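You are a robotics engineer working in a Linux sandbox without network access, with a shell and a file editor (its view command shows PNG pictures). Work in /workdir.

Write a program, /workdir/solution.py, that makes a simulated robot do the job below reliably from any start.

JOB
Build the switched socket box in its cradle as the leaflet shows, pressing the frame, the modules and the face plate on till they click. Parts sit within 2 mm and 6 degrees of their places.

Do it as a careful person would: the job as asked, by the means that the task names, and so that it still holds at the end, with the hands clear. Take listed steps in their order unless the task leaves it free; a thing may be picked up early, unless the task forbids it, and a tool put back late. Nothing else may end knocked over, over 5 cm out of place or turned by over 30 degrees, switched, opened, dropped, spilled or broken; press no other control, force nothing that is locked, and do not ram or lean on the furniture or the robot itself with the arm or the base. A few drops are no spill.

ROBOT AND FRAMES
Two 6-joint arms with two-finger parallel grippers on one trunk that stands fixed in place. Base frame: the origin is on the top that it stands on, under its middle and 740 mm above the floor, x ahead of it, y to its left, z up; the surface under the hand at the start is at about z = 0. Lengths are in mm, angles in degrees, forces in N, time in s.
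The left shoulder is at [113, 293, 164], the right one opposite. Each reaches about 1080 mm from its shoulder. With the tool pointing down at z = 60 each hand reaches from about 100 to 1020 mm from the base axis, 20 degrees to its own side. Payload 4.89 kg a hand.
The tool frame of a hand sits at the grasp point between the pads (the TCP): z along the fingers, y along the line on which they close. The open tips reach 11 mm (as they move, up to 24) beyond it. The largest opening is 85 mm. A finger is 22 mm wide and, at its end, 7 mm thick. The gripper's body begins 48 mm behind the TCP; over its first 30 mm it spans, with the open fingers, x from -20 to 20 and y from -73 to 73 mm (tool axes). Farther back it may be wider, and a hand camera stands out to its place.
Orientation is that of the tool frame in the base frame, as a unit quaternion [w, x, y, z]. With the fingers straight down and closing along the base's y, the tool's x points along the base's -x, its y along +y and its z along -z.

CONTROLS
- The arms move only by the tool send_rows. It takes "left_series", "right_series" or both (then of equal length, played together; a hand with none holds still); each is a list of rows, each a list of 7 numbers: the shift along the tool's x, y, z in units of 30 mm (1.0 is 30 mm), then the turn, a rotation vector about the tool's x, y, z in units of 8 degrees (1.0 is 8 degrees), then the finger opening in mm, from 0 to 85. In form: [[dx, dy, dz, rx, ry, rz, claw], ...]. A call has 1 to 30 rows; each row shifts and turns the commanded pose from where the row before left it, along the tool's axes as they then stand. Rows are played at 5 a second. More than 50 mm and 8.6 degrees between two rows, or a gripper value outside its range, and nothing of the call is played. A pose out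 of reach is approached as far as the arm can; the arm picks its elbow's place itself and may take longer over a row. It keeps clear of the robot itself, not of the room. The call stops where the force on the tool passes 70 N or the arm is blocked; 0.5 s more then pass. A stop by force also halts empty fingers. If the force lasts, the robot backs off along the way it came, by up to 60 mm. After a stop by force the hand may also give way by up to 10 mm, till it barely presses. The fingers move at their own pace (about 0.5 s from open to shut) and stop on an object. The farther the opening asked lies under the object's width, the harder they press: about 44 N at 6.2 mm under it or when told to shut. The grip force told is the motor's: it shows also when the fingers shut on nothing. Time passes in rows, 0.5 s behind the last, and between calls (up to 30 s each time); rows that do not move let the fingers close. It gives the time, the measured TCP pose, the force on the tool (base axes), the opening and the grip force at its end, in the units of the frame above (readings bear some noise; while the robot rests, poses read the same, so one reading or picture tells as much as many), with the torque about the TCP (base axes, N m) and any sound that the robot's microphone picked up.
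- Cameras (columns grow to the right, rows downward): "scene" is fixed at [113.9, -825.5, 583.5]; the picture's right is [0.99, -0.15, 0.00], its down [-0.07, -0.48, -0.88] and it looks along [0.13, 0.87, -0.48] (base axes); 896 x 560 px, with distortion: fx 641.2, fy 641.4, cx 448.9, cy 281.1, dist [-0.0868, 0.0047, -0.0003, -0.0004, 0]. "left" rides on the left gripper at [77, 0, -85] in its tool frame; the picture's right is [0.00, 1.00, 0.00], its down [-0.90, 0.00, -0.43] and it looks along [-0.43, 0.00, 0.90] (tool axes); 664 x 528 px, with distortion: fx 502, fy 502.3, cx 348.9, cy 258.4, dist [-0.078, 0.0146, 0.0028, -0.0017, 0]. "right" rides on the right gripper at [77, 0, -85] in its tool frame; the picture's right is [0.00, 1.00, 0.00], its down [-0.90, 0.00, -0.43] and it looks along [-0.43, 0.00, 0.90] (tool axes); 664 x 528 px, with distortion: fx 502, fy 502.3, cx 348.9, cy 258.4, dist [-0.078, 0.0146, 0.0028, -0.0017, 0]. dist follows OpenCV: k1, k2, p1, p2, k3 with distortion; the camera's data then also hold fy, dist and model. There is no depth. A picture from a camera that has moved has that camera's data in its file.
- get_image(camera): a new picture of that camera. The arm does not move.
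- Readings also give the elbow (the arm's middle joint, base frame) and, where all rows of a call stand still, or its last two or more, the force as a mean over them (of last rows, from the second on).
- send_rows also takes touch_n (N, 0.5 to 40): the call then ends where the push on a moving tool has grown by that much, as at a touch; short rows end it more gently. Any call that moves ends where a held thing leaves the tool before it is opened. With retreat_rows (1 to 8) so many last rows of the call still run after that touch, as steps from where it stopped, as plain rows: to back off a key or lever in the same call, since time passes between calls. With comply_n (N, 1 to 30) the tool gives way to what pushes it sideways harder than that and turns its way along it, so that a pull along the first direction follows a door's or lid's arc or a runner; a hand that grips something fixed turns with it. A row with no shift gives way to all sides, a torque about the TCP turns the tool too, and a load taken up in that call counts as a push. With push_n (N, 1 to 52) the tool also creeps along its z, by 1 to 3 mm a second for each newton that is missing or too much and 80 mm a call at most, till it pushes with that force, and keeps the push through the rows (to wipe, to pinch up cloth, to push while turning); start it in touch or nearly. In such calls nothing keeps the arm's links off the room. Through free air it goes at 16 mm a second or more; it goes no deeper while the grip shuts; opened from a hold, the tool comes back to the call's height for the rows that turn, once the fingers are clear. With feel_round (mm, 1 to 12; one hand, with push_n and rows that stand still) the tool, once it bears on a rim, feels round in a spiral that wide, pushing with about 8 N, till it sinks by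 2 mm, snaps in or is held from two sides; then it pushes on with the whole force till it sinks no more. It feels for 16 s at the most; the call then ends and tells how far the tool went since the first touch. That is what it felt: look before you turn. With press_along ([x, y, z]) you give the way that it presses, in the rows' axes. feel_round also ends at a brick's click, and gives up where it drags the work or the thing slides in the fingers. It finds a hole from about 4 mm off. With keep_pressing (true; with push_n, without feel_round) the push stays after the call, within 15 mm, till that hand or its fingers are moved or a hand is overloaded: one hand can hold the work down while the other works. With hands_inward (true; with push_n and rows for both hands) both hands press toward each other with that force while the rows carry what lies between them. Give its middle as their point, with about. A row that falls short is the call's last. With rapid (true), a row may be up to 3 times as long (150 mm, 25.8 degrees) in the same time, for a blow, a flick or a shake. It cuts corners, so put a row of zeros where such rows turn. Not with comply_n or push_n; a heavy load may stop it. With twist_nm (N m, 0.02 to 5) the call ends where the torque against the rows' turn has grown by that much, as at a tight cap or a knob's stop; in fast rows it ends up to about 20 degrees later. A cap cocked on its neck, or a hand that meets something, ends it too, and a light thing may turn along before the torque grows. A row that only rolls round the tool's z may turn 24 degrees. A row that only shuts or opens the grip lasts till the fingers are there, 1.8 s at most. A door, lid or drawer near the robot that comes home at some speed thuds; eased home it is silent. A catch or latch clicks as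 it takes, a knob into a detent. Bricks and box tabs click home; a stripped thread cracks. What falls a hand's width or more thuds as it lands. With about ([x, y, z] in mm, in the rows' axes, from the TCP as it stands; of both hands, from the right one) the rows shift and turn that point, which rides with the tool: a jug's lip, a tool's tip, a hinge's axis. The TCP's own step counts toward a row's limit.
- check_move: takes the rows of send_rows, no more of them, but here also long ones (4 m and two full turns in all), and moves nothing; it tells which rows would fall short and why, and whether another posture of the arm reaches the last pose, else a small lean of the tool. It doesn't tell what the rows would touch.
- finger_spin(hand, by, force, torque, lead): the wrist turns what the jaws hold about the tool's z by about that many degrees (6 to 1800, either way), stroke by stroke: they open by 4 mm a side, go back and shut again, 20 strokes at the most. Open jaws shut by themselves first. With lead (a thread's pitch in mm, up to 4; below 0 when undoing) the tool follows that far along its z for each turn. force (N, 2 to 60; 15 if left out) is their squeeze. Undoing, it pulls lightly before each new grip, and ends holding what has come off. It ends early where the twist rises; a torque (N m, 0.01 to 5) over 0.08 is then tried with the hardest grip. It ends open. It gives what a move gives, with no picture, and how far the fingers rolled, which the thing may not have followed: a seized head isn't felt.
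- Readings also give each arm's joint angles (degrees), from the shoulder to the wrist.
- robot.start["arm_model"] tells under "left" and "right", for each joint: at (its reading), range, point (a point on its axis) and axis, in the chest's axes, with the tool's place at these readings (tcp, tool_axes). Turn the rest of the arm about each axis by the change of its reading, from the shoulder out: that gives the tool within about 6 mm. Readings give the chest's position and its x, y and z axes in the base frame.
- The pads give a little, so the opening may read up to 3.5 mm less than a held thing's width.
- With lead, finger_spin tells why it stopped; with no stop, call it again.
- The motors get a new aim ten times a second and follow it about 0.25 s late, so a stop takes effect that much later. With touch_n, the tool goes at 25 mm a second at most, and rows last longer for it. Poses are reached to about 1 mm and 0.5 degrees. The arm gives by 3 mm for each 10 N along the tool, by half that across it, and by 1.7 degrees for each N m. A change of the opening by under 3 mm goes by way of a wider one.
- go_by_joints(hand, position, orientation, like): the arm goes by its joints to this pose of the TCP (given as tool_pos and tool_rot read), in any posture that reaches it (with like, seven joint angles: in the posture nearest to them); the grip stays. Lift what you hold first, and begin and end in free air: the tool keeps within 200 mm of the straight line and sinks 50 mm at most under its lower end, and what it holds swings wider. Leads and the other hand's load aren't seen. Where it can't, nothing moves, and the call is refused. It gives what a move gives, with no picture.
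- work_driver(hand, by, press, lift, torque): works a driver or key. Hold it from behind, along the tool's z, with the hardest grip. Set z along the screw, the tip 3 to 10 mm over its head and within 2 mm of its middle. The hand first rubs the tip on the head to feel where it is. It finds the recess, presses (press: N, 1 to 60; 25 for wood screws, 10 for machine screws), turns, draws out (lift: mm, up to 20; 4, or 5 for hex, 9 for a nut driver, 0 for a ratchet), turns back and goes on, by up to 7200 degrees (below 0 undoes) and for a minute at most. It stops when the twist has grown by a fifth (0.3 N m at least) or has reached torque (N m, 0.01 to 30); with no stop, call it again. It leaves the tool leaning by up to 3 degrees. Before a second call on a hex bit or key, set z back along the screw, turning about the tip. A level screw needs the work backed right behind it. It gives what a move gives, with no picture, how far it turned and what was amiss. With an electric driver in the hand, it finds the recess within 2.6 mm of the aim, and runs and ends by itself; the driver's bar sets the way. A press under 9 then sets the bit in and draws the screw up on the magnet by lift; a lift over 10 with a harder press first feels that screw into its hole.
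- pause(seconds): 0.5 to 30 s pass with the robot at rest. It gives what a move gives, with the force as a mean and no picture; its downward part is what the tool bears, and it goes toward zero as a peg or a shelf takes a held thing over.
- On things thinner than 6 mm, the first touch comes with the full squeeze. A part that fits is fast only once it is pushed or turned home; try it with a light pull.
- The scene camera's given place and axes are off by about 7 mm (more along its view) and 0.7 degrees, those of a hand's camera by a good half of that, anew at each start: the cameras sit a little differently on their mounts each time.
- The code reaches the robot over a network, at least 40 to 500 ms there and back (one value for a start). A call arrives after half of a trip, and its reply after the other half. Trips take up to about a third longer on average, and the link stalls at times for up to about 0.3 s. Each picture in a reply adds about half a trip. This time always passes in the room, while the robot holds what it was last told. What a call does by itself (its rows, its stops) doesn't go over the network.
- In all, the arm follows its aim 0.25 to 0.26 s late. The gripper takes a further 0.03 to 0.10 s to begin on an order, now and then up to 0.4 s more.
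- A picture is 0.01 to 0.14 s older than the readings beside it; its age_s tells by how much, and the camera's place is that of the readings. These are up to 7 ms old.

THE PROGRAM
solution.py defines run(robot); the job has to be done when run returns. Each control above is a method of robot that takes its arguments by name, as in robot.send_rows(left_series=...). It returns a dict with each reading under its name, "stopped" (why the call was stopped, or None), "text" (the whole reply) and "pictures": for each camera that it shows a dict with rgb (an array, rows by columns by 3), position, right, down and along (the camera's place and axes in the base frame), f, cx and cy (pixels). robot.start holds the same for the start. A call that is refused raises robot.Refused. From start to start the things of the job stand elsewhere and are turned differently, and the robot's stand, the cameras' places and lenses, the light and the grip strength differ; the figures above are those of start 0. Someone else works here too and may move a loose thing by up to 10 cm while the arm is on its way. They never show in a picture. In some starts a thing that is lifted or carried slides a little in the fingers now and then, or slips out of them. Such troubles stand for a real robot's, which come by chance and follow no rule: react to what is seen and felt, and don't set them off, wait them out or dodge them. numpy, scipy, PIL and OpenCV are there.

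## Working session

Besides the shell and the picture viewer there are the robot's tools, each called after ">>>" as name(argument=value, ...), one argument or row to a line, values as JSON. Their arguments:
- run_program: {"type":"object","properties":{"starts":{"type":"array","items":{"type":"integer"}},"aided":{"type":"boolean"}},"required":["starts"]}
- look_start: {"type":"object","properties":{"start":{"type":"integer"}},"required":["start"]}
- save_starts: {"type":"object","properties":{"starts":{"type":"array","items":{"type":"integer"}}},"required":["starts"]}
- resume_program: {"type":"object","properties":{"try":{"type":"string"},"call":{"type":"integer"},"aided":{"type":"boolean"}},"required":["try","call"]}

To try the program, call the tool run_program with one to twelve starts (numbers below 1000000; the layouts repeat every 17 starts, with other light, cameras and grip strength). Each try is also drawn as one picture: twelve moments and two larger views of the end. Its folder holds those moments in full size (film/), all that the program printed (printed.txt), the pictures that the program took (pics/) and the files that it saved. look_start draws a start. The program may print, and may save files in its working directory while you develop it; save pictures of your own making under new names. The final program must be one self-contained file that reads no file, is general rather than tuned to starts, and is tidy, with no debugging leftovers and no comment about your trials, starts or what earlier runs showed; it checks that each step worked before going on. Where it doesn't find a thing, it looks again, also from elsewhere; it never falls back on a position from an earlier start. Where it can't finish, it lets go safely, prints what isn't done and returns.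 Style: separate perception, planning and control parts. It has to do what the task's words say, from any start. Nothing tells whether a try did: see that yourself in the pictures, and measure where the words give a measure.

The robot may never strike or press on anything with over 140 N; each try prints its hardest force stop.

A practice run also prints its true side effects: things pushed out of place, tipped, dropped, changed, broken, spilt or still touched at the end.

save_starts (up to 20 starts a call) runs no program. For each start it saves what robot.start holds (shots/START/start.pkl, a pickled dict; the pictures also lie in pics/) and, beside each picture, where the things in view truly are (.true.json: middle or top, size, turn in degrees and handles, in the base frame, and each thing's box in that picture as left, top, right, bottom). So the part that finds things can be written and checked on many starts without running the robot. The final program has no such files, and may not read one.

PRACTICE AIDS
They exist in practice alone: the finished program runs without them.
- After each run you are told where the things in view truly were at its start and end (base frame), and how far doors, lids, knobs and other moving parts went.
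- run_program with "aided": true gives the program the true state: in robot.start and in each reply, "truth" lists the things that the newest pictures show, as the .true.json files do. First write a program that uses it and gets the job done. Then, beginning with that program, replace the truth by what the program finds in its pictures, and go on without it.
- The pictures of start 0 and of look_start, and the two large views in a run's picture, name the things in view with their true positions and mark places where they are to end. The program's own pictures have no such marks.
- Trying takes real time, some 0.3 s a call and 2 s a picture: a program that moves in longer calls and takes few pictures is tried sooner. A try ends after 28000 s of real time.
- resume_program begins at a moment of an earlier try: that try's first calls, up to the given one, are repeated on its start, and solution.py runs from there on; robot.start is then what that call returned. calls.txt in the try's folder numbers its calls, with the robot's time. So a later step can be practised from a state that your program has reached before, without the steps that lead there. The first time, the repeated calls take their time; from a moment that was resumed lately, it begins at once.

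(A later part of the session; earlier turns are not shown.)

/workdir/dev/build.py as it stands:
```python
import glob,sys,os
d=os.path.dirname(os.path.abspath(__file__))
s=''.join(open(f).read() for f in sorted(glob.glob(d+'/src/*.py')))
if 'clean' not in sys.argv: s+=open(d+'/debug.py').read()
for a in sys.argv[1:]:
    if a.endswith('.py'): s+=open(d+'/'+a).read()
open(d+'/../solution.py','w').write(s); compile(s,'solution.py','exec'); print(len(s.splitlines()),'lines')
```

```bash
cd /workdir/dev; python3 build.py clean; wc /workdir/solution.py; wc src/*.py; ls /workdir; ls /workdir/dev; df -h /workdir | tail -1
```

```text
2302 lines
  2302  14361 121509 /workdir/solution.py
   102    362   3150 src/00_head.py
   121    727   6488 src/10_shapes.py
   158   1073   8394 src/15_parts.py
   182   1236  10165 src/20_view.py
   423   2927  24309 src/22_colour.py
   193   1238  10280 src/25_bench.py
   290   1933  15645 src/30_kin.py
   238   1796  13831 src/35_grasp.py
    89    462   4599 src/40_control.py
   291   1508  14199 src/45_hands.py
   215   1099  10449 src/50_job.py
  2302  14361 121509 total
dev
pics
runs
shots
solution.py
start0
L
base0.py
build.py
cal.pkl
cal0.npy
cal0.pkl
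cal0.py
cal1.pkl
d1.py
d2.py
d3.py
debug.py
dims.py
dims2.py
e1.py
e2.py
e3.py
e4.py
e5.py
ev1.py
ev2.py
ev3.py
ev4.py
ev5.py
ev6.py
ev7.py
ev8.py
exp1.py
fake.py
geo0.py
lf.py
lf2.py
lf3.py
lib.py
mkres.py
mont.py
mv.py
pr1.py
probe.py
prof.py
rv.py
show1.py
show2.py
solution_025.py
src
src_013
src_017
src_020
src_023
src_026
src_028
src_030
st.py
stub.py
sub.py
t1.py
t10.py
t11.py
t2.py
t3.py
t4.py
t5.py
t6.py
t7.py
t8.py
t9.py
tk.py
tk2.py
two.sh
v1.py
v10.py
v11.py
v12.py
v13.py
v14.py
v15.py
v2.py
v3.py
v4.py
v5.py
v6.py
v7.py
v8.py
v9.py
w1.py
w2.py
w3.py
w4.py
w5.py
wb.py
x1.py
x2.py
xd.py
xd1.py
xdrop.py
xdrop2.py
xdrop3.py
xflat.py
xprobe.py
xres.py
/dev/vda        252G  4.1G   78G   5% /
```

>>> run_program(
  starts=[1017,1018,1019,1020,1021,1022,1023,1024,1025,1026,1027,1028],
  aided=false,
)

```text
start 1017: the program ran to its end; ended at 612 s after 431 calls; force stops 0; side effects: none; picture: runs/032_start1017/film.png
truly, at the start (base frame, mm): green terminal block middle [324.0, -218.0, 17.0], turned -11.0 degrees; black cord entry middle [193.0, 250.0, 9.0], turned -139.0 degrees; grey mounting frame middle [355.0, 165.0, 23.0], turned -90.0 degrees; outlet module middle [206.0, -320.0, 14.0], turned 138.0 degrees; red switch module middle [197.0, -190.0, 15.0], turned -134.0 degrees; red switch module middle [374.0, -153.0, 24.0], turned -88.0 degrees; outlet module middle [313.0, -293.0, 23.0], turned 132.0 degrees; face plate middle [386.0, -298.0, 17.0], turned 90.0 degrees; socket leaflet middle [607.0, -66.0, 133.0], turned -94.0 degrees; blue lead plug middle [543.0, -480.0, 8.0], turned 179.0 degrees; blue connector middle [540.0, -520.0, 7.0], turned 180.0 degrees; green lead plug middle [523.0, -560.0, 8.0], turned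 180.0 degrees; blue lead middle [387.0, -500.0, 3.0]; green connector middle [520.0, -600.0, 7.0], turned 169.0 degrees; socket work board middle [330.0, -25.0, 10.0], turned -90.0 degrees; green lead middle [367.0, -580.0, 3.0]
truly, at the end (base frame, mm): black cord entry middle [257.0, 3.0, 30.0], turned -90.0 degrees; black cord entry middle [257.0, -53.0, 30.0], turned -90.0 degrees; grey mounting frame middle [286.0, -25.0, 43.0], turned -90.0 degrees; outlet module middle [286.0, -58.0, 42.0], turned 90.0 degrees; red switch module middle [286.0, -36.0, 43.0], turned 90.0 degrees; red switch module middle [286.0, -14.0, 43.0], turned -90.0 degrees; outlet module middle [286.0, 8.0, 42.0], turned -90.0 degrees; face plate middle [286.0, -25.0, 47.0], turned 90.0 degrees; socket back shell middle [286.0, -25.0, 27.0], turned -90.0 degrees; socket work board middle [330.0, -25.0, 10.0], turned -90.0 degrees; socket leaflet middle [607.0, -66.0, 133.0], turned -94.0 degrees
Setback: the terminal block has slipped out of the fingers.
Setback: the terminal block is not in its place.
Setback: the fingers did not close on the switch.
The socket box is built.

start 1018: the program ran to its end; ended at 633 s after 349 calls; force stops 0; side effects: none; picture: runs/032_start1018/film.png
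truly, at the start (base frame, mm): green terminal block middle [247.0, 226.0, 17.0], turned -179.0 degrees; black cord entry middle [99.0, 132.0, 9.0], turned 87.0 degrees; black cord entry middle [376.0, 164.0, 18.0], turned -28.0 degrees; grey mounting frame middle [305.0, 215.0, 23.0], turned -90.0 degrees; outlet module middle [400.0, 41.0, 18.0], turned -104.0 degrees; red switch module middle [75.0, -127.0, 15.0], turned 47.0 degrees; red switch module middle [311.0, 55.0, 24.0], turned 95.0 degrees; outlet module middle [228.0, -367.0, 14.0], turned 60.0 degrees; face plate middle [374.0, -63.0, 17.0], turned -112.0 degrees; red connector middle [490.0, 480.0, 7.0], turned -179.0 degrees; red lead plug middle [493.0, 520.0, 8.0], turned -178.0 degrees; yellow connector middle [470.0, 555.0, 7.0], turned 172.0 degrees; yellow lead plug middle [473.0, 595.0, 8.0], turned 180.0 degrees; socket leaflet middle [564.0, 143.0, 133.0], turned -89.0 degrees; blue lead plug middle [493.0, -430.0, 8.0], turned 179.0 degrees; blue connector middle [490.0, -470.0, 7.0], turned 180.0 degrees
truly, at the end (base frame, mm): black cord entry middle [207.0, -2.0, 30.0], turned -90.0 degrees; black cord entry middle [206.0, 53.0, 30.0], turned 90.0 degrees; grey mounting frame middle [235.0, 26.0, 43.0], turned -90.0 degrees; outlet module middle [235.0, 59.0, 42.0], turned -90.0 degrees; red switch module middle [236.0, 14.0, 43.0], turned -90.0 degrees; red switch module middle [236.0, 37.0, 43.0], turned 90.0 degrees; outlet module middle [236.0, -8.0, 42.0], turned -90.0 degrees; face plate middle [235.0, 26.0, 47.0], turned -90.0 degrees; socket back shell middle [235.0, 26.0, 27.0], turned -90.0 degrees; socket work board middle [280.0, 25.0, 10.0], turned -90.0 degrees
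The socket box is built.

start 1019: the program ran to its end; ended at 459 s after 316 calls; force stops 0; side effects: none; picture: runs/032_start1019/film.png
truly, at the start (base frame, mm): green terminal block middle [137.0, -214.0, 8.0], turned -160.0 degrees; black cord entry middle [282.0, 154.0, 18.0], turned 158.0 degrees; black cord entry middle [139.0, -130.0, 9.0], turned -4.0 degrees; grey mounting frame middle [305.0, 65.0, 23.0], turned -90.0 degrees; outlet module middle [372.0, -220.0, 23.0], turned -65.0 degrees; red switch module middle [329.0, -46.0, 24.0], turned -26.0 degrees; red switch module middle [339.0, -141.0, 24.0], turned -112.0 degrees; outlet module middle [404.0, -142.0, 14.0], turned -151.0 degrees; face plate middle [346.0, -408.0, 16.0], turned -59.0 degrees; socket leaflet middle [564.0, -126.0, 133.0], turned -91.0 degrees; blue lead plug middle [493.0, -580.0, 8.0], turned 179.0 degrees; blue lead middle [337.0, -600.0, 3.0]; blue connector middle [490.0, -620.0, 7.0], turned 180.0 degrees; green lead plug middle [473.0, -660.0, 8.0], turned 180.0 degrees; green lead middle [317.0, -680.0, 3.0]; green connector middle [470.0, -700.0, 7.0], turned 169.0 degrees
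truly, at the end (base frame, mm): grey mounting frame middle [235.0, -126.0, 43.0], turned -90.0 degrees; outlet module middle [235.0, -92.0, 42.0], turned -90.0 degrees; red switch module middle [235.0, -114.0, 43.0], turned 90.0 degrees; red switch module middle [235.0, -137.0, 43.0], turned -90.0 degrees; outlet module middle [235.0, -159.0, 42.0], turned 90.0 degrees; face plate middle [235.0, -126.0, 47.0], turned 90.0 degrees; folded blue t-shirt middle [57.0, -870.0, 31.0], turned -89.0 degrees; socket back shell middle [235.0, -126.0, 27.0], turned -90.0 degrees; folded blue t-shirt middle [60.0, -866.0, 10.0], turned -91.0 degrees; socket work board middle [280.0, -125.0, 10.0], turned -90.0 degrees; red lead middle [337.0, 351.0, 3.0]
The socket box is built.

start 1020: the program ran to its end; ended at 415 s after 333 calls; force stops 0; side effects: none; picture: runs/032_start1020/film.png
truly, at the start (base frame, mm): black cord entry middle [322.0, 173.0, 18.0], turned -129.0 degrees; black cord entry middle [453.0, 136.0, 9.0], turned -30.0 degrees; grey mounting frame middle [355.0, 265.0, 23.0], turned -90.0 degrees; outlet module middle [141.0, 143.0, 14.0], turned -153.0 degrees; red switch module middle [359.0, -88.0, 24.0], turned -9.0 degrees; red switch module middle [187.0, 182.0, 10.0], turned -56.0 degrees; outlet module middle [424.0, -44.0, 23.0], turned 52.0 degrees; face plate middle [313.0, -287.0, 8.0], turned 7.0 degrees; socket leaflet middle [600.0, 70.0, 133.0], turned -86.0 degrees; red connector middle [540.0, 530.0, 7.0], turned -179.0 degrees; red lead plug middle [543.0, 570.0, 8.0], turned -178.0 degrees; yellow connector middle [520.0, 605.0, 7.0], turned 172.0 degrees; yellow lead plug middle [523.0, 645.0,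 8.0], turned 180.0 degrees; socket work board middle [330.0, 75.0, 10.0], turned -90.0 degrees; socket back shell middle [285.0, 75.0, 27.0], turned -90.0 degrees; red lead middle [387.0, 551.0, 3.0]
truly, at the end (base frame, mm): black cord entry middle [257.0, 48.0, 30.0], turned 90.0 degrees; black cord entry middle [257.0, 104.0, 30.0], turned 90.0 degrees; outlet module middle [286.0, 109.0, 42.0], turned -90.0 degrees; red switch module middle [286.0, 87.0, 43.0], turned 90.0 degrees; red switch module middle [286.0, 65.0, 43.0], turned -90.0 degrees; outlet module middle [286.0, 43.0, 42.0], turned 89.0 degrees; face plate middle [286.0, 76.0, 47.0], turned 90.0 degrees; socket back shell middle [286.0, 76.0, 27.0], turned -90.0 degrees; socket work board middle [330.0, 75.0, 10.0], turned -90.0 degrees
Setback: the terminal block has slipped out of the fingers.
The socket box is built.

start 1021: the program ran to its end; ended at 616 s after 411 calls; force stops 0; side effects: none; picture: runs/032_start1021/film.png
truly, at the start (base frame, mm): green terminal block middle [281.0, 332.0, 8.0], turned -19.0 degrees; black cord entry middle [159.0, 228.0, 4.0], turned 95.0 degrees; black cord entry middle [289.0, -41.0, 18.0], turned -141.0 degrees; grey mounting frame middle [305.0, 215.0, 23.0], turned -90.0 degrees; outlet module middle [379.0, 73.0, 23.0], turned 68.0 degrees; red switch module middle [384.0, -294.0, 15.0], turned 93.0 degrees; red switch module middle [194.0, -322.0, 15.0], turned -151.0 degrees; outlet module middle [368.0, -36.0, 23.0], turned -177.0 degrees; face plate middle [343.0, -173.0, 17.0], turned -68.0 degrees; blue lead plug middle [493.0, -430.0, 8.0], turned 179.0 degrees; blue connector middle [490.0,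 -470.0, 7.0], turned 180.0 degrees; socket leaflet middle [537.0, -38.0, 133.0], turned -90.0 degrees; green lead plug middle [473.0, -510.0, 8.0], turned 180.0 degrees; green connector middle [470.0, -550.0, 7.0], turned 169.0 degrees; red connector middle [490.0, 480.0, 7.0], turned -179.0 degrees; blue lead middle [337.0, -450.0, 3.0]
truly, at the end (base frame, mm): black cord entry middle [208.0, -4.0, 30.0], turned 90.0 degrees; black cord entry middle [208.0, 51.0, 30.0], turned 90.0 degrees; grey mounting frame middle [237.0, 23.0, 43.0], turned -90.0 degrees; outlet module middle [237.0, -10.0, 42.0], turned -89.0 degrees; red switch module middle [237.0, 35.0, 43.0], turned -90.0 degrees; red switch module middle [236.0, 13.0, 43.0], turned 90.0 degrees; outlet module middle [237.0, 56.0, 42.0], turned -89.0 degrees; face plate middle [237.0, 23.0, 47.0], turned -89.0 degrees; socket back shell middle [237.0, 23.0, 27.0], turned -90.0 degrees; socket work board middle [281.0, 23.0, 10.0], turned -90.0 degrees; folded blue t-shirt middle [57.0, -720.0, 31.0], turned -89.0 degrees; folded blue t-shirt middle [60.0, -716.0, 10.0], turned -91.0 degrees; socket leaflet middle [537.0, -38.0, 133.0], turned -90.0 degrees
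The socket box is built.

start 1022: the program ran to its end; ended at 488 s after 341 calls; force stops 0; side effects: none; picture: runs/032_start1022/film.png
truly, at the start (base frame, mm): green terminal block middle [365.0, 289.0, 8.0], turned 4.0 degrees; black cord entry middle [368.0, -154.0, 18.0], turned -170.0 degrees; grey mounting frame middle [355.0, 165.0, 23.0], turned -90.0 degrees; outlet module middle [141.0, -261.0, 14.0], turned 39.0 degrees; red switch module middle [263.0, -399.0, 15.0], turned -63.0 degrees; red switch module middle [195.0, 37.0, 15.0], turned 8.0 degrees; outlet module middle [410.0, -72.0, 23.0], turned 23.0 degrees; face plate middle [355.0, -287.0, 17.0], turned -90.0 degrees; socket leaflet middle [606.0, 36.0, 133.0], turned -86.0 degrees; blue lead plug middle [543.0, -480.0, 8.0], turned 179.0 degrees; blue connector middle [540.0, -520.0, 7.0], turned 180.0 degrees; green lead plug middle [523.0, -560.0, 8.0], turned 180.0 degrees; socket work board middle [330.0, -25.0, 10.0], turned -90.0 degrees; red connector middle [540.0, 430.0, 7.0], turned -179.0 degrees; green connector middle [520.0, -600.0, 7.0], turned 169.0 degrees; socket back shell middle [285.0, -25.0, 27.0], turned -90.0 degrees
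truly, at the end (base frame, mm): grey mounting frame middle [285.0, -25.0, 43.0], turned -90.0 degrees; outlet module middle [286.0, -58.0, 42.0], turned 90.0 degrees; red switch module middle [286.0, -36.0, 43.0], turned -90.0 degrees; red switch module middle [286.0, -13.0, 43.0], turned 90.0 degrees; outlet module middle [286.0, 9.0, 42.0], turned 90.0 degrees; face plate middle [285.0, -25.0, 47.0], turned -90.0 degrees; socket back shell middle [285.0, -25.0, 27.0], turned -90.0 degrees; socket work board middle [330.0, -25.0, 10.0], turned -90.0 degrees; folded blue t-shirt middle [107.0, -770.0, 31.0], turned -89.0 degrees
The socket box is built.

start 1023: the program ran to its end; ended at 525 s after 333 calls; force stops 0; side effects: none; picture: runs/032_start1023/film.png
truly, at the start (base frame, mm): green terminal block middle [191.0, -159.0, 8.0], turned 47.0 degrees; black cord entry middle [359.0, -37.0, 18.0], turned -83.0 degrees; black cord entry middle [191.0, 94.0, 9.0], turned -73.0 degrees; grey mounting frame middle [355.0, 115.0, 23.0], turned -90.0 degrees; red switch module middle [423.0, -50.0, 24.0], turned 121.0 degrees; red switch module middle [325.0, -169.0, 24.0], turned -164.0 degrees; outlet module middle [432.0, -161.0, 23.0], turned 48.0 degrees; face plate middle [415.0, -262.0, 17.0], turned 92.0 degrees; green lead plug middle [523.0, -610.0, 8.0], turned 180.0 degrees; green connector middle [520.0, -650.0, 7.0], turned 169.0 degrees; green lead middle [367.0, -630.0, 3.0]; blue lead middle [387.0, -550.0, 3.0]; blue connector middle [540.0, -570.0, 7.0], turned 180.0 degrees; blue lead plug middle [543.0, -530.0, 8.0], turned 179.0 degrees; black lead middle [427.0, -735.0, 3.0]; socket leaflet middle [595.0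, -42.0, 133.0], turned -89.0 degrees
truly, at the end (base frame, mm): black cord entry middle [256.0, -103.0, 30.0], turned 90.0 degrees; black cord entry middle [257.0, -47.0, 30.0], turned -90.0 degrees; grey mounting frame middle [285.0, -75.0, 43.0], turned -90.0 degrees; outlet module middle [285.0, -108.0, 42.0], turned 89.0 degrees; red switch module middle [286.0, -64.0, 43.0], turned -90.0 degrees; red switch module middle [286.0, -86.0, 43.0], turned 90.0 degrees; outlet module middle [286.0, -42.0, 42.0], turned 90.0 degrees; face plate middle [285.0, -75.0, 47.0], turned 90.0 degrees; socket back shell middle [285.0, -75.0, 27.0], turned -90.0 degrees; socket work board middle [330.0, -75.0, 10.0], turned -90.0 degrees; folded blue t-shirt middle [107.0, -820.0, 31.0], turned -89.0 degrees; folded blue t-shirt middle [110.0, -816.0, 10.0], turned -91.0 degrees
The socket box is built.

start 1024: the program ran to its end; ended at 1169 s after 609 calls; force stops 0; side effects: none; picture: runs/032_start1024/film.png
truly, at the start (base frame, mm): green terminal block middle [131.0, -157.0, 8.0], turned -93.0 degrees; black cord entry middle [307.0, 348.0, 9.0], turned 134.0 degrees; black cord entry middle [187.0, -45.0, 9.0], turned -67.0 degrees; grey mounting frame middle [355.0, 215.0, 23.0], turned -90.0 degrees; outlet module middle [119.0, 90.0, 14.0], turned 27.0 degrees; red switch module middle [468.0, 52.0, 10.0], turned -52.0 degrees; red switch module middle [426.0, 9.0, 24.0], turned 178.0 degrees; outlet module middle [360.0, 55.0, 23.0], turned -74.0 degrees; face plate middle [383.0, -136.0, 17.0], turned 45.0 degrees; blue lead plug middle [543.0, -430.0, 8.0], turned 179.0 degrees; blue connector middle [540.0, -470.0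, 7.0], turned 180.0 degrees; socket leaflet middle [605.0, 7.0, 133.0], turned -90.0 degrees; green lead plug middle [523.0, -510.0, 8.0], turned 180.0 degrees; green connector middle [520.0, -550.0, 7.0], turned 169.0 degrees; black lead plug middle [583.0, -615.0, 8.0], turned 180.0 degrees; blue lead middle [387.0, -450.0, 3.0]
truly, at the end (base frame, mm): black cord entry middle [257.0, -2.0, 30.0], turned -90.0 degrees; black cord entry middle [257.0, 54.0, 30.0], turned -90.0 degrees; outlet module middle [286.0, -7.0, 42.0], turned -90.0 degrees; red switch module middle [286.0, 15.0, 43.0], turned 90.0 degrees; red switch module middle [286.0, 37.0, 43.0], turned -90.0 degrees; outlet module middle [286.0, 59.0, 42.0], turned -90.0 degrees; face plate middle [286.0, 26.0, 47.0], turned 90.0 degrees; socket back shell middle [286.0, 26.0, 27.0], turned -90.0 degrees; socket work board middle [330.0, 25.0, 10.0], turned -90.0 degrees
Setback: the cord entry has slipped out of the fingers.
Setback: the cord entry is not in its place.
Setback: there is no way to take hold of the cord entry.
Setback: the cord entry does not lie as it was seen.
Setback: the cord entry no longer lies where it was seen.
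Setback: there is no way to take hold of the cord entry.
Setback: the cord entry does not come to stand upright.
Setback: the frame has slipped out of the fingers.
The socket box is built.

start 1025: the program ran to its end; ended at 555 s after 317 calls; force stops 0; side effects: none; picture: runs/032_start1025/film.png
truly, at the start (base frame, mm): green terminal block middle [344.0, 123.0, 17.0], turned 76.0 degrees; black cord entry middle [393.0, 9.0, 18.0], turned -67.0 degrees; black cord entry middle [164.0, 76.0, 9.0], turned 119.0 degrees; grey mounting frame middle [355.0, 265.0, 23.0], turned -90.0 degrees; outlet module middle [206.0, -114.0, 14.0], turned 45.0 degrees; red switch module middle [332.0, -110.0, 24.0], turned -19.0 degrees; red switch module middle [394.0, 149.0, 24.0], turned -173.0 degrees; outlet module middle [145.0, -73.0, 14.0], turned -11.0 degrees; face plate middle [211.0, -297.0, 8.0], turned -123.0 degrees; socket leaflet middle [602.0, 17.0, 133.0], turned -89.0 degrees; blue lead plug middle [543.0, -380.0, 8.0], turned 179.0 degrees; blue connector middle [540.0, -420.0, 7.0], turned 180.0 degrees; blue lead middle [387.0, -400.0, 3.0]; green lead plug middle [523.0, -460.0, 8.0], turned 180.0 degrees; green connector middle [520.0, -500.0, 7.0], turned 169.0 degrees; socket work board middle [330.0, 75.0, 10.0], turned -90.0 degrees
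truly, at the end (base frame, mm): black cord entry middle [259.0, 102.0, 30.0], turned -89.0 degrees; black cord entry middle [258.0, 47.0, 30.0], turned 90.0 degrees; grey mounting frame middle [287.0, 74.0, 43.0], turned -90.0 degrees; outlet module middle [287.0, 108.0, 42.0], turned 90.0 degrees; red switch module middle [288.0, 63.0, 43.0], turned -90.0 degrees; red switch module middle [287.0, 86.0, 43.0], turned -90.0 degrees; outlet module middle [287.0, 41.0, 42.0], turned -90.0 degrees; face plate middle [287.0, 74.0, 47.0], turned -90.0 degrees; socket back shell middle [287.0, 74.0, 27.0], turned -90.0 degrees; socket work board middle [332.0, 75.0, 10.0], turned -90.0 degrees; socket leaflet middle [602.0, 17.0, 133.0], turned -89.0 degrees
The socket box is built.

start 1026: the program ran to its end; ended at 692 s after 412 calls; force stops 0; side effects: none; picture: runs/032_start1026/film.png
truly, at the start (base frame, mm): green terminal block middle [412.0, 64.0, 17.0], turned -35.0 degrees; black cord entry middle [389.0, -225.0, 18.0], turned 46.0 degrees; black cord entry middle [337.0, -205.0, 18.0], turned 179.0 degrees; grey mounting frame middle [355.0, 65.0, 23.0], turned -90.0 degrees; outlet module middle [278.0, 22.0, 23.0], turned 17.0 degrees; red switch module middle [144.0, -339.0, 15.0], turned -144.0 degrees; red switch module middle [466.0, -234.0, 10.0], turned 159.0 degrees; outlet module middle [202.0, -307.0, 14.0], turned -87.0 degrees; face plate middle [380.0, -419.0, 15.0], turned 73.0 degrees; socket leaflet middle [593.0, -59.0, 133.0], turned -92.0 degrees; socket work board middle [330.0, -125.0, 10.0], turned -90.0 degrees; socket back shell middle [285.0, -125.0, 27.0], turned -90.0 degrees; blue lead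 plug middle [543.0, -580.0, 8.0], turned 179.0 degrees; blue connector middle [540.0, -620.0, 7.0], turned 180.0 degrees; green lead plug middle [523.0, -660.0, 8.0], turned 180.0 degrees; green connector middle [520.0, -700.0, 7.0], turned 169.0 degrees
truly, at the end (base frame, mm): black cord entry middle [256.0, -154.0, 30.0], turned -90.0 degrees; black cord entry middle [256.0, -98.0, 30.0], turned -90.0 degrees; grey mounting frame middle [286.0, -126.0, 43.0], turned -90.0 degrees; outlet module middle [286.0, -93.0, 42.0], turned 90.0 degrees; red switch module middle [286.0, -137.0, 43.0], turned -90.0 degrees; red switch module middle [286.0, -115.0, 43.0], turned 90.0 degrees; outlet module middle [286.0, -159.0, 42.0], turned -90.0 degrees; face plate middle [286.0, -126.0, 47.0], turned -90.0 degrees; folded blue t-shirt middle [107.0, -870.0, 31.0], turned -89.0 degrees; socket back shell middle [286.0, -126.0, 27.0], turned -90.0 degrees; folded blue t-shirt middle [110.0, -866.0, 10.0], turned -91.0 degrees; socket work board middle [330.0, -126.0, 10.0], turned -90.0 degrees; red lead middle [387.0, 351.0, 3.0]
The socket box is built.

start 1027: the program ran to its end; ended at 379 s after 302 calls; force stops 0; side effects: none; picture: runs/032_start1027/film.png
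truly, at the start (base frame, mm): green terminal block middle [207.0, 17.0, 8.0], turned -79.0 degrees; black cord entry middle [152.0, 172.0, 9.0], turned -133.0 degrees; grey mounting frame middle [355.0, 265.0, 23.0], turned -90.0 degrees; outlet module middle [425.0, -134.0, 23.0], turned -179.0 degrees; red switch module middle [304.0, -201.0, 24.0], turned 166.0 degrees; red switch module middle [431.0, -25.0, 24.0], turned 179.0 degrees; outlet module middle [132.0, -103.0, 14.0], turned 139.0 degrees; face plate middle [410.0, 66.0, 17.0], turned -34.0 degrees; socket leaflet middle [609.0, 86.0, 133.0], turned -92.0 degrees; red connector middle [540.0, 530.0, 7.0], turned -179.0 degrees; blue lead plug middle [543.0, -380.0, 8.0], turned 179.0 degrees; blue connector middle [540.0, -420.0, 7.0], turned 180.0 degrees; red lead middle [387.0, 551.0, 3.0]; socket work board middle [330.0, 75.0, 10.0], turned -90.0 degrees; blue lead middle [387.0, -400.0, 3.0]; green lead plug middle [523.0, -460.0, 8.0], turned 180.0 degrees
truly, at the end (base frame, mm): socket work board middle [330.0, 75.0, 10.0], turned -90.0 degrees
Setback: the terminal block has slipped out of the fingers.
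Setback: the terminal block is not in its place.
The socket box is built.

start 1028: the program ran to its end; ended at 421 s after 283 calls; force stops 0; side effects: none; picture: runs/032_start1028/film.png
truly, at the start (base frame, mm): green terminal block middle [449.0, 60.0, 8.0], turned -92.0 degrees; black cord entry middle [196.0, 171.0, 9.0], turned 12.0 degrees; black cord entry middle [226.0, -56.0, 18.0], turned 25.0 degrees; grey mounting frame middle [355.0, 165.0, 23.0], turned -90.0 degrees; outlet module middle [465.0, -6.0, 14.0], turned -97.0 degrees; red switch module middle [393.0, 26.0, 24.0], turned 134.0 degrees; red switch module middle [348.0, -343.0, 15.0], turned -135.0 degrees; outlet module middle [422.0, -240.0, 23.0], turned -150.0 degrees; face plate middle [420.0, -139.0, 17.0], turned -16.0 degrees; blue lead plug middle [543.0, -480.0, 8.0], turned 179.0 degrees; blue connector middle [540.0, -520.0, 7.0], turned 180.0 degrees; socket leaflet middle [618.0, -4.0, 133.0], turned -90.0 degrees; green lead plug middle [523.0, -560.0, 8.0], turned 180.0 degrees; green connector middle [520.0, -600.0, 7.0], turned 169.0 degrees; black lead plug middle [583.0, -665.0, 8.0], turned 180.0 degrees; blue lead middle [387.0, -500.0, 3.0]
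truly, at the end (base frame, mm): green terminal block middle [287.0, -24.0, 20.0], turned -90.0 degrees; black cord entry middle [257.0, -52.0, 30.0], turned -90.0 degrees; black cord entry middle [256.0, 4.0, 30.0], turned -90.0 degrees; grey mounting frame middle [286.0, -24.0, 43.0], turned -90.0 degrees; outlet module middle [286.0, 9.0, 42.0], turned -90.0 degrees; red switch module middle [286.0, -13.0, 43.0], turned -90.0 degrees; red switch module middle [286.0, -35.0, 43.0], turned 90.0 degrees; outlet module middle [286.0, -57.0, 42.0], turned 90.0 degrees; face plate middle [286.0, -24.0, 47.0], turned 90.0 degrees; socket back shell middle [286.0, -24.0, 27.0], turned -90.0 degrees; socket work board middle [330.0, -25.0, 10.0], turned -90.0 degrees
The socket box is built.
```

View /workdir/runs/032_start1027/film.png

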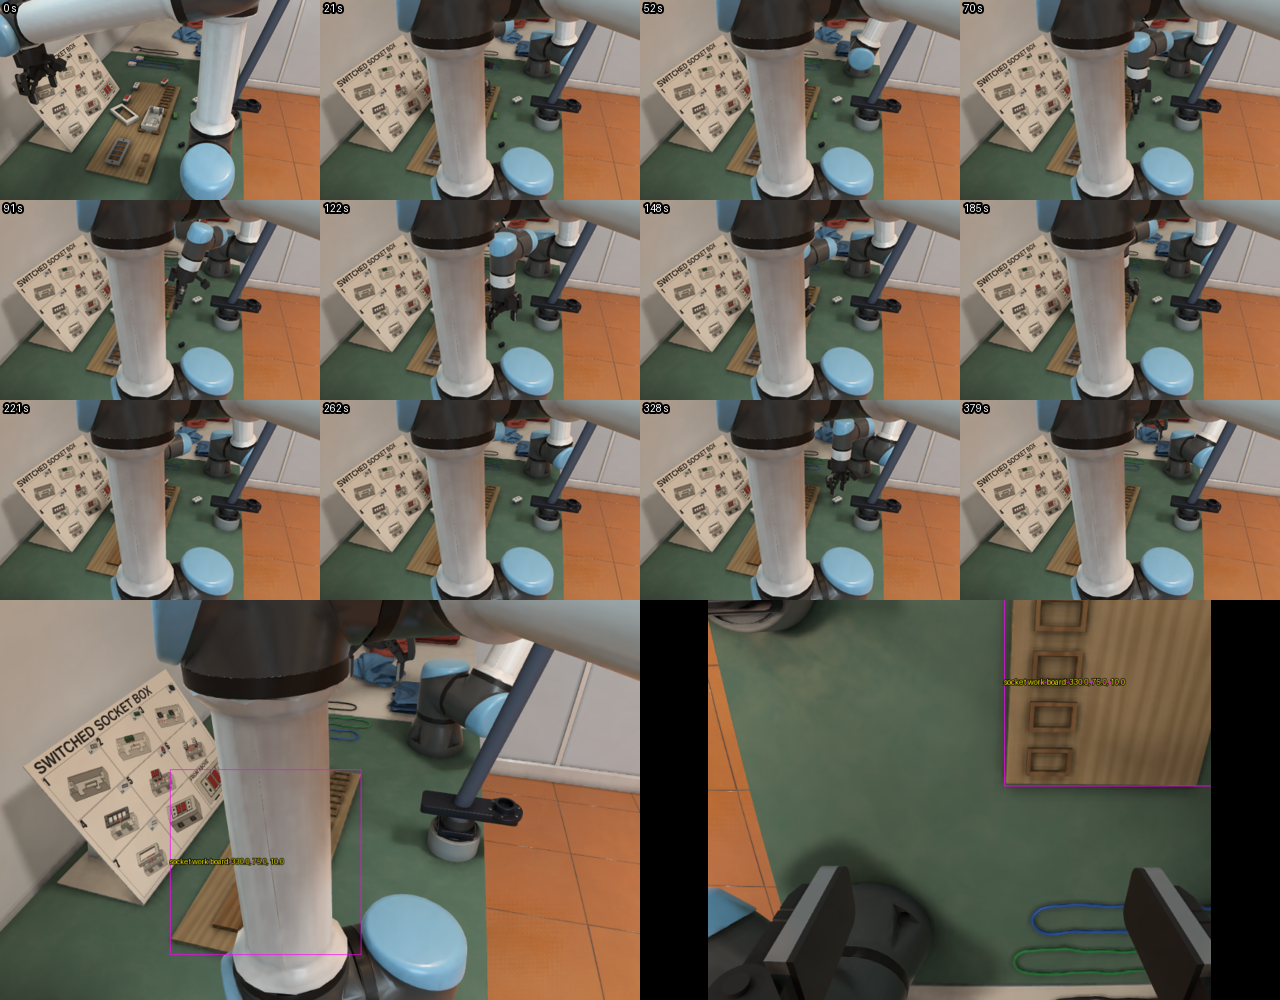

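View /workdir/runs/032_start1024/film.png

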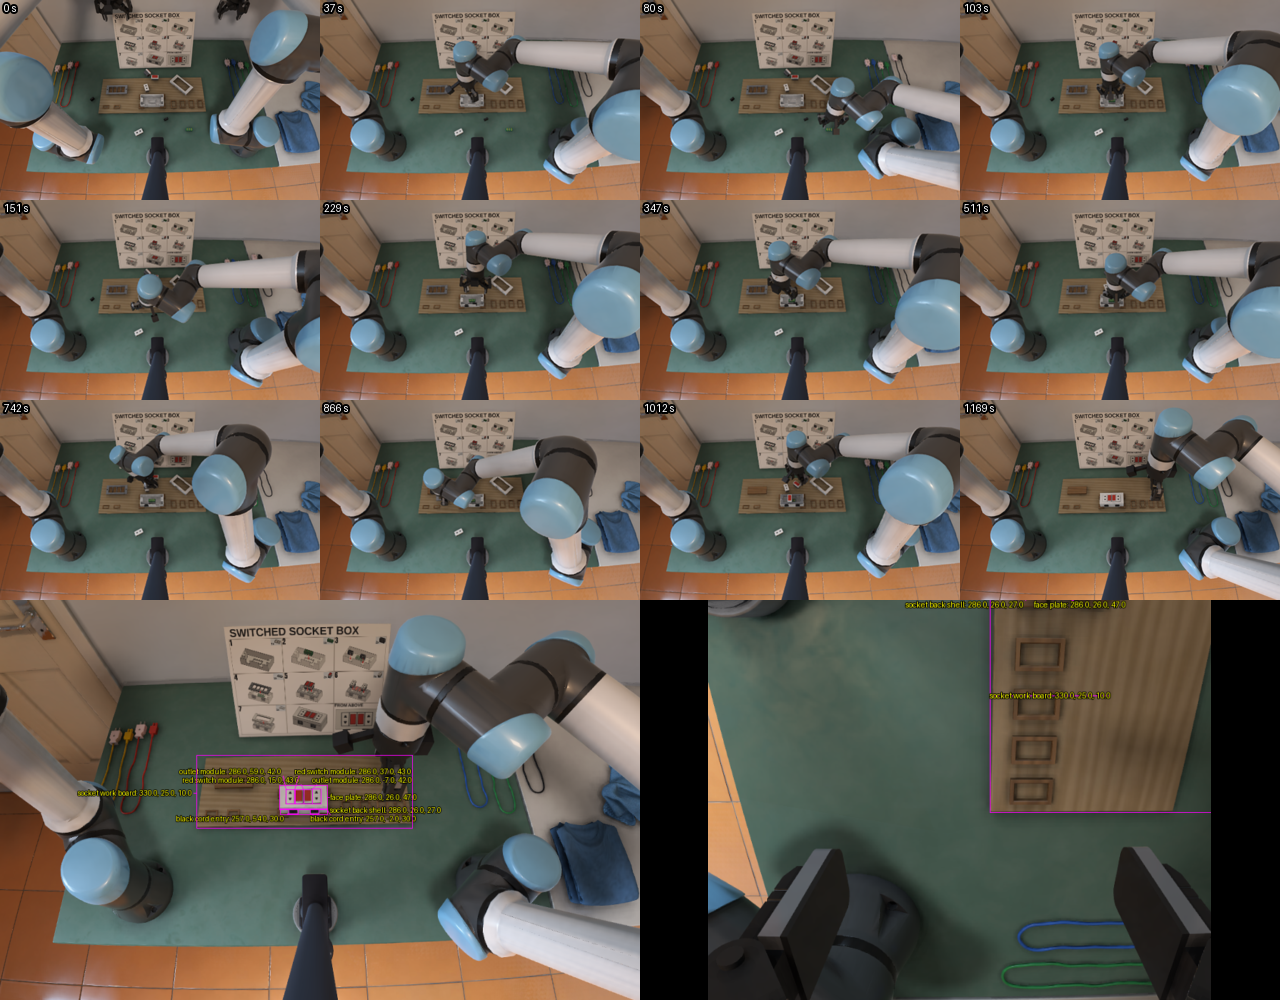

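```bash
cd /workdir; cp solution.py dev/solution_032.py; ls runs/032_start1027 runs/032_start1027/film; cat dev/src/50_job.py
```

```text
runs/032_start1027:
calls.txt
film
film.png
pics
printed.txt
solution.py

runs/032_start1027/film:
00_0s.png
01_21s.png
02_52s.png
03_70s.png
04_91s.png
05_122s.png
06_148s.png
07_185s.png
08_221s.png
09_262s.png
10_328s.png
11_379s.png


# ======================================================================================
# The job
# ======================================================================================

CLOSE = 190.0
OVERVIEW = [((x, y, 0.0), 430.0) for x, ys in ((370.0, (0.0, 280.0)), (140.0, (280.0, 0.0, -280.0)), (370.0, (-280.0,))) for y in ys]
COMBING = [((x, side * y, 0.0), 310.0) for x, side in ((440.0, 1.0), (250.0, -1.0), (60.0, 1.0)) for y in np.arange(-450.0, 451.0, 180.0)]
CALIBRATION_VIEWS = [(0.0, 25.0), (0.0, 0.0), (75.0, 25.0), (75.0, 45.0), (-75.0, 25.0), (-75.0, 45.0)]
SETBACKS_PER_STEP = 12
VAIN_SEARCHES = 4


class Job:
    """Works through the leaflet's steps. After a setback it takes the work up again where it stands."""

    def __init__(self, robot):
        self.hands = Hands(robot)
        self.bench = self.hands.bench
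        self.started = self.inside_checked = False
        self.missed, self.vain_searches = [], 0

    def next_step(self):
        return next((step for step in range(len(LEAFLET_STEPS)) if step not in self.bench.done), None)

    def proceed(self):
        if not self.started:
            self.hands.draw_in()
            self.started = True
        lost = self.hands.come_free()
        if lost is not None and self.next_step() not in self.bench.begun:
            self.seek(self.bench.take_in, [(lost, 300.0)])
            if LEAFLET_STEPS[self.next_step()][0] in self.bench.fallen:
                self.bench.begun.add(self.next_step())
        if not self.bench.located:
            self.get_bearings()
        self.calibrate_once()
        while (step := self.next_step()) is not None:
            if step in self.bench.begun:
                self.secure(step)
                continue
            if LEAFLET_STEPS[step][0] is FRAME and not self.inside_checked:
                self.check_inner_parts(step)
            self.fetch(step)
            self.hands.insert(step)
            if self.hands.clicked():
                self.bench.done.add(step)

    def seek(self, find, spots):
        """Looks at one spot after the other till a view shows what is sought."""
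        for target, distance in spots:
            view = self.hands.look_at(target, distance, (10.0, 25.0), (0.0,)) or self.hands.look_at(target, distance, (10.0, 25.0, 40.0))
            if view is not None and (found := find(view)) is not None:
                return found
        return None

    def get_bearings(self):
        """Finds the leaflet, the shell and the loose parts."""
        bench = self.bench
        if bench.leaflet is None:
            bench.leaflet = self.seek(find_leaflet, [((440.0, y, 0.0), 480.0) for y in (0.0, 180.0, -180.0)])
        shell = self.seek(lambda view: find_box(view, bench.box), [((280.0, 0.0, 0.0), 380.0)] + OVERVIEW)
        if shell is None:
            raise Setback("the back shell is not to be seen")
        bench.shell, bench.board_turn = shell, None
        views = self.calibrate([shell, shell @ turn("z", 180.0)])
        bench.board_turn, bench.located = board_turn(views, bench.shell), True
        overview = []
        self.seek(overview.append, OVERVIEW)
        if (leaflet := find_leaflet(*overview)) is not None:
            bench.leaflet = leaflet
        for view in overview:
            bench.take_in(view)

    def calibrate(self, candidates):
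        """Finds the shell's exact pose and the working camera's place on its mount from views all round it."""
        arm, bench = self.hands.arm, self.bench
        target = apply(candidates[0], SHELL.shape.middle)
        views = [self.hands.look_at(target, 205.0, (lean,), (yaw, yaw - 15.0, yaw + 15.0)) for yaw, lean in CALIBRATION_VIEWS]
        views = [view for view in views if view is not None]
        surveyed = survey_box(views, bench.box, candidates, bench.surroundings(), arm.mount)
        if surveyed is None:
            raise Setback("the back shell could not be measured")
        (arm.mount, bench.shell), arm.calibrated = surveyed, True
        return views

    def calibrate_once(self):
        if not self.hands.arm.calibrated:
            self.calibrate([self.bench.shell])

    def change_over(self):
        self.hands.change_over()
        self.calibrate_once()

    def inspect(self, part):
        """Takes a close look at a part, with the other hand if need be."""
        distance = CLOSE + 0.5 * part.kind.shape.half[0]
        views = self.hands.look_around(part.middle, distance)
        if not views:
            self.change_over()
            views = self.hands.look_around(part.middle, distance) or self.hands.look_around(part.middle, distance + 100.0)
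        self.bench.examine(views, part)

    def locate(self, kind):
        """A part of a kind, or a lying module that may be one, as it is seen from close by."""
        bench = self.bench
        for _ in range(10):
            spots = [(hint, 300.0) for hint in bench.hints[:-4:-1]] + [(bench.shell[:3, 3], 230.0)] + OVERVIEW + COMBING
            part = bench.likeliest(kind) or self.seek(lambda view: bench.take_in(view) or bench.likeliest(kind), spots)
            if part is None:
                self.vain_searches += 1
                bench.dismissed.clear()
                bench.miss(kind, bench.shell[:3, 3])
                self.change_over()
                break
            if part.inspected:
                return part
            self.inspect(part)
        raise Setback(f"no {kind.name} is to be found")

    def fetch(self, step):
        """Gets a step's part into a hand, after turning it upright or moving it to a free spot if it has to be."""
        hands, kind = self.hands, LEAFLET_STEPS[step][0]
        for _ in range(8):
            part = self.locate(kind)
            if part.kind is kind and part.tilt < 42.0:
                if self.pick(part, lambda arm: fitting_grasps(hands.space(arm), part, step, self.bench.seat(step), arm.tool)):
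                    return
            grasp = self.pick(part, lambda arm: rolling_grasps(hands.space(arm), self.bench, part))
            if grasp is not None and not hands.lay_down(grasp.rest):
                raise Setback(f"there is no place to lay the {part.kind.name}")
            if grasp is None and not self.slide(part):
                part.inspected, part.failures, self.missed = False, part.failures + 1, []
                raise Setback(f"there is no way to take hold of the {part.kind.name}")
        raise Setback(f"the {kind.name} does not come to stand upright")

    def pick(self, part, grasps_of):
        """Picks a part up by the first grasp that either hand can get to and that has not failed before; gives that grasp, or None."""
        for arm in (self.hands.arm, self.hands.other):
            untried = (grasp for grasp in grasps_of(arm)
                       if not any(by is arm and max(gap(tool, part.pose @ grasp.pose)) < 5.0 for by, tool in self.missed))
            for grasp in itertools.islice(untried, 8):
                if arm is not self.hands.arm:
                    self.change_over()
                self.missed.append((arm, part.pose @ grasp.pose))
                if self.hands.pick(part, grasp):
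                    self.missed = []
                    return grasp
        return None

    def slide(self, part):
        """Slides a part with either hand to where there is room to take hold of it; tells whether there was a way."""
        for arm in (self.hands.arm, self.hands.other):
            for path in sliding_paths(self.hands.space(arm), part):
                if arm is not self.hands.arm:
                    self.change_over()
                if self.hands.slide(part, path):
                    return True
        return False

    def box_views(self, step):
        views = self.hands.look_around(apply(self.bench.seat(step), LEAFLET_STEPS[step][0].shape.middle), CLOSE)
        if not views:
            raise Setback("there is no place from which to look at the box")
        self.bench.located = any(self.bench.track_shell(view) for view in reversed(views))
        if not self.bench.located:
            raise Setback("the box no longer stands where it was")
        return views

    def secure(self, step):
        """Looks whether a step's part lies in its place and presses it home if it is not yet. If it is not, it counts as loose."""
        bench, kind = self.bench, LEAFLET_STEPS[step][0]
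        views = self.box_views(step)
        state, seen = bench.state_of(views, step)
        if state == ENTERED or state == SEATED and kind.snaps:
            home = self.hands.press(step)
            views = self.box_views(step)
            state, seen = (SEATED, None) if self.hands.clicked() else bench.state_of(views, step)
            if state == SEATED and kind.snaps and not (self.hands.clicked() or home):
                raise Setback(f"the {kind.name} has not clicked")
        if state == SEATED:
            bench.done.add(step)
            return
        bench.begun.discard(step)
        bench.miss(kind, bench.seat(step)[:3, 3])
        for view in views:
            bench.take_in(view)
        if seen.borne_out and seen.edges > CLEAR_EDGES:
            bench.note(replace(seen, inspected=True))
        raise Setback(f"the {kind.name} is not in its place")

    def check_inner_parts(self, step):
        """Checks the parts that the frame is to cover; those that have come out of place count as not done."""
        views = self.box_views(step)
        self.bench.done -= {earlier for earlier in range(step) if self.bench.state_of(views, earlier)[0] != SEATED}
        if self.next_step() != step:
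            raise Setback(f"the {LEAFLET_STEPS[self.next_step()][0].name} has come out of its place")
        self.inside_checked = True


def run(robot):
    job, setbacks = Job(robot), [0] * len(LEAFLET_STEPS)
    while (step := job.next_step()) is not None and setbacks[step] < SETBACKS_PER_STEP and job.vain_searches < VAIN_SEARCHES:
        try:
            job.proceed()
        except (Setback, robot.Refused) as setback:
            print(f"Setback: {setback}.")
            setbacks[job.next_step() or 0] += 1
    try:
        job.hands.withdraw()
    except (Setback, robot.Refused) as setback:
        print(f"The hand is not clear: {setback}.")
    missing = [kind.name for step, (kind, _) in enumerate(LEAFLET_STEPS) if step not in job.bench.done]
    print("Not fitted: " + ", ".join(missing) + "." if missing else "The socket box is built.")
```

```bash
cd /workdir/runs/032_start1027; ls pics | tail -4; grep -n -i click calls.txt | cut -c1-160 | head -20; tail -5 calls.txt | cut -c1-200; python3 - <<'E'
import glob,cv2,numpy as np
f=sorted(glob.glob('pics/*.png'))[-4:]
im=[cv2.resize(cv2.imread(x),(664,528)) for x in f]
cv2.imwrite('/tmp/a.png',np.vstack([np.hstack(im[:2]),np.hstack(im[2:])]))
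print(f)
E
```

```text
330_right.json
330_right.png
332_right.json
332_right.png
298 373.8 s send_rows
299 375.3 s send_rows
300 376.9 s send_rows
301 377.0 s check_move
302 379.3 s send_rows
['pics/322_right.png', 'pics/326_right.png', 'pics/330_right.png', 'pics/332_right.png']
```

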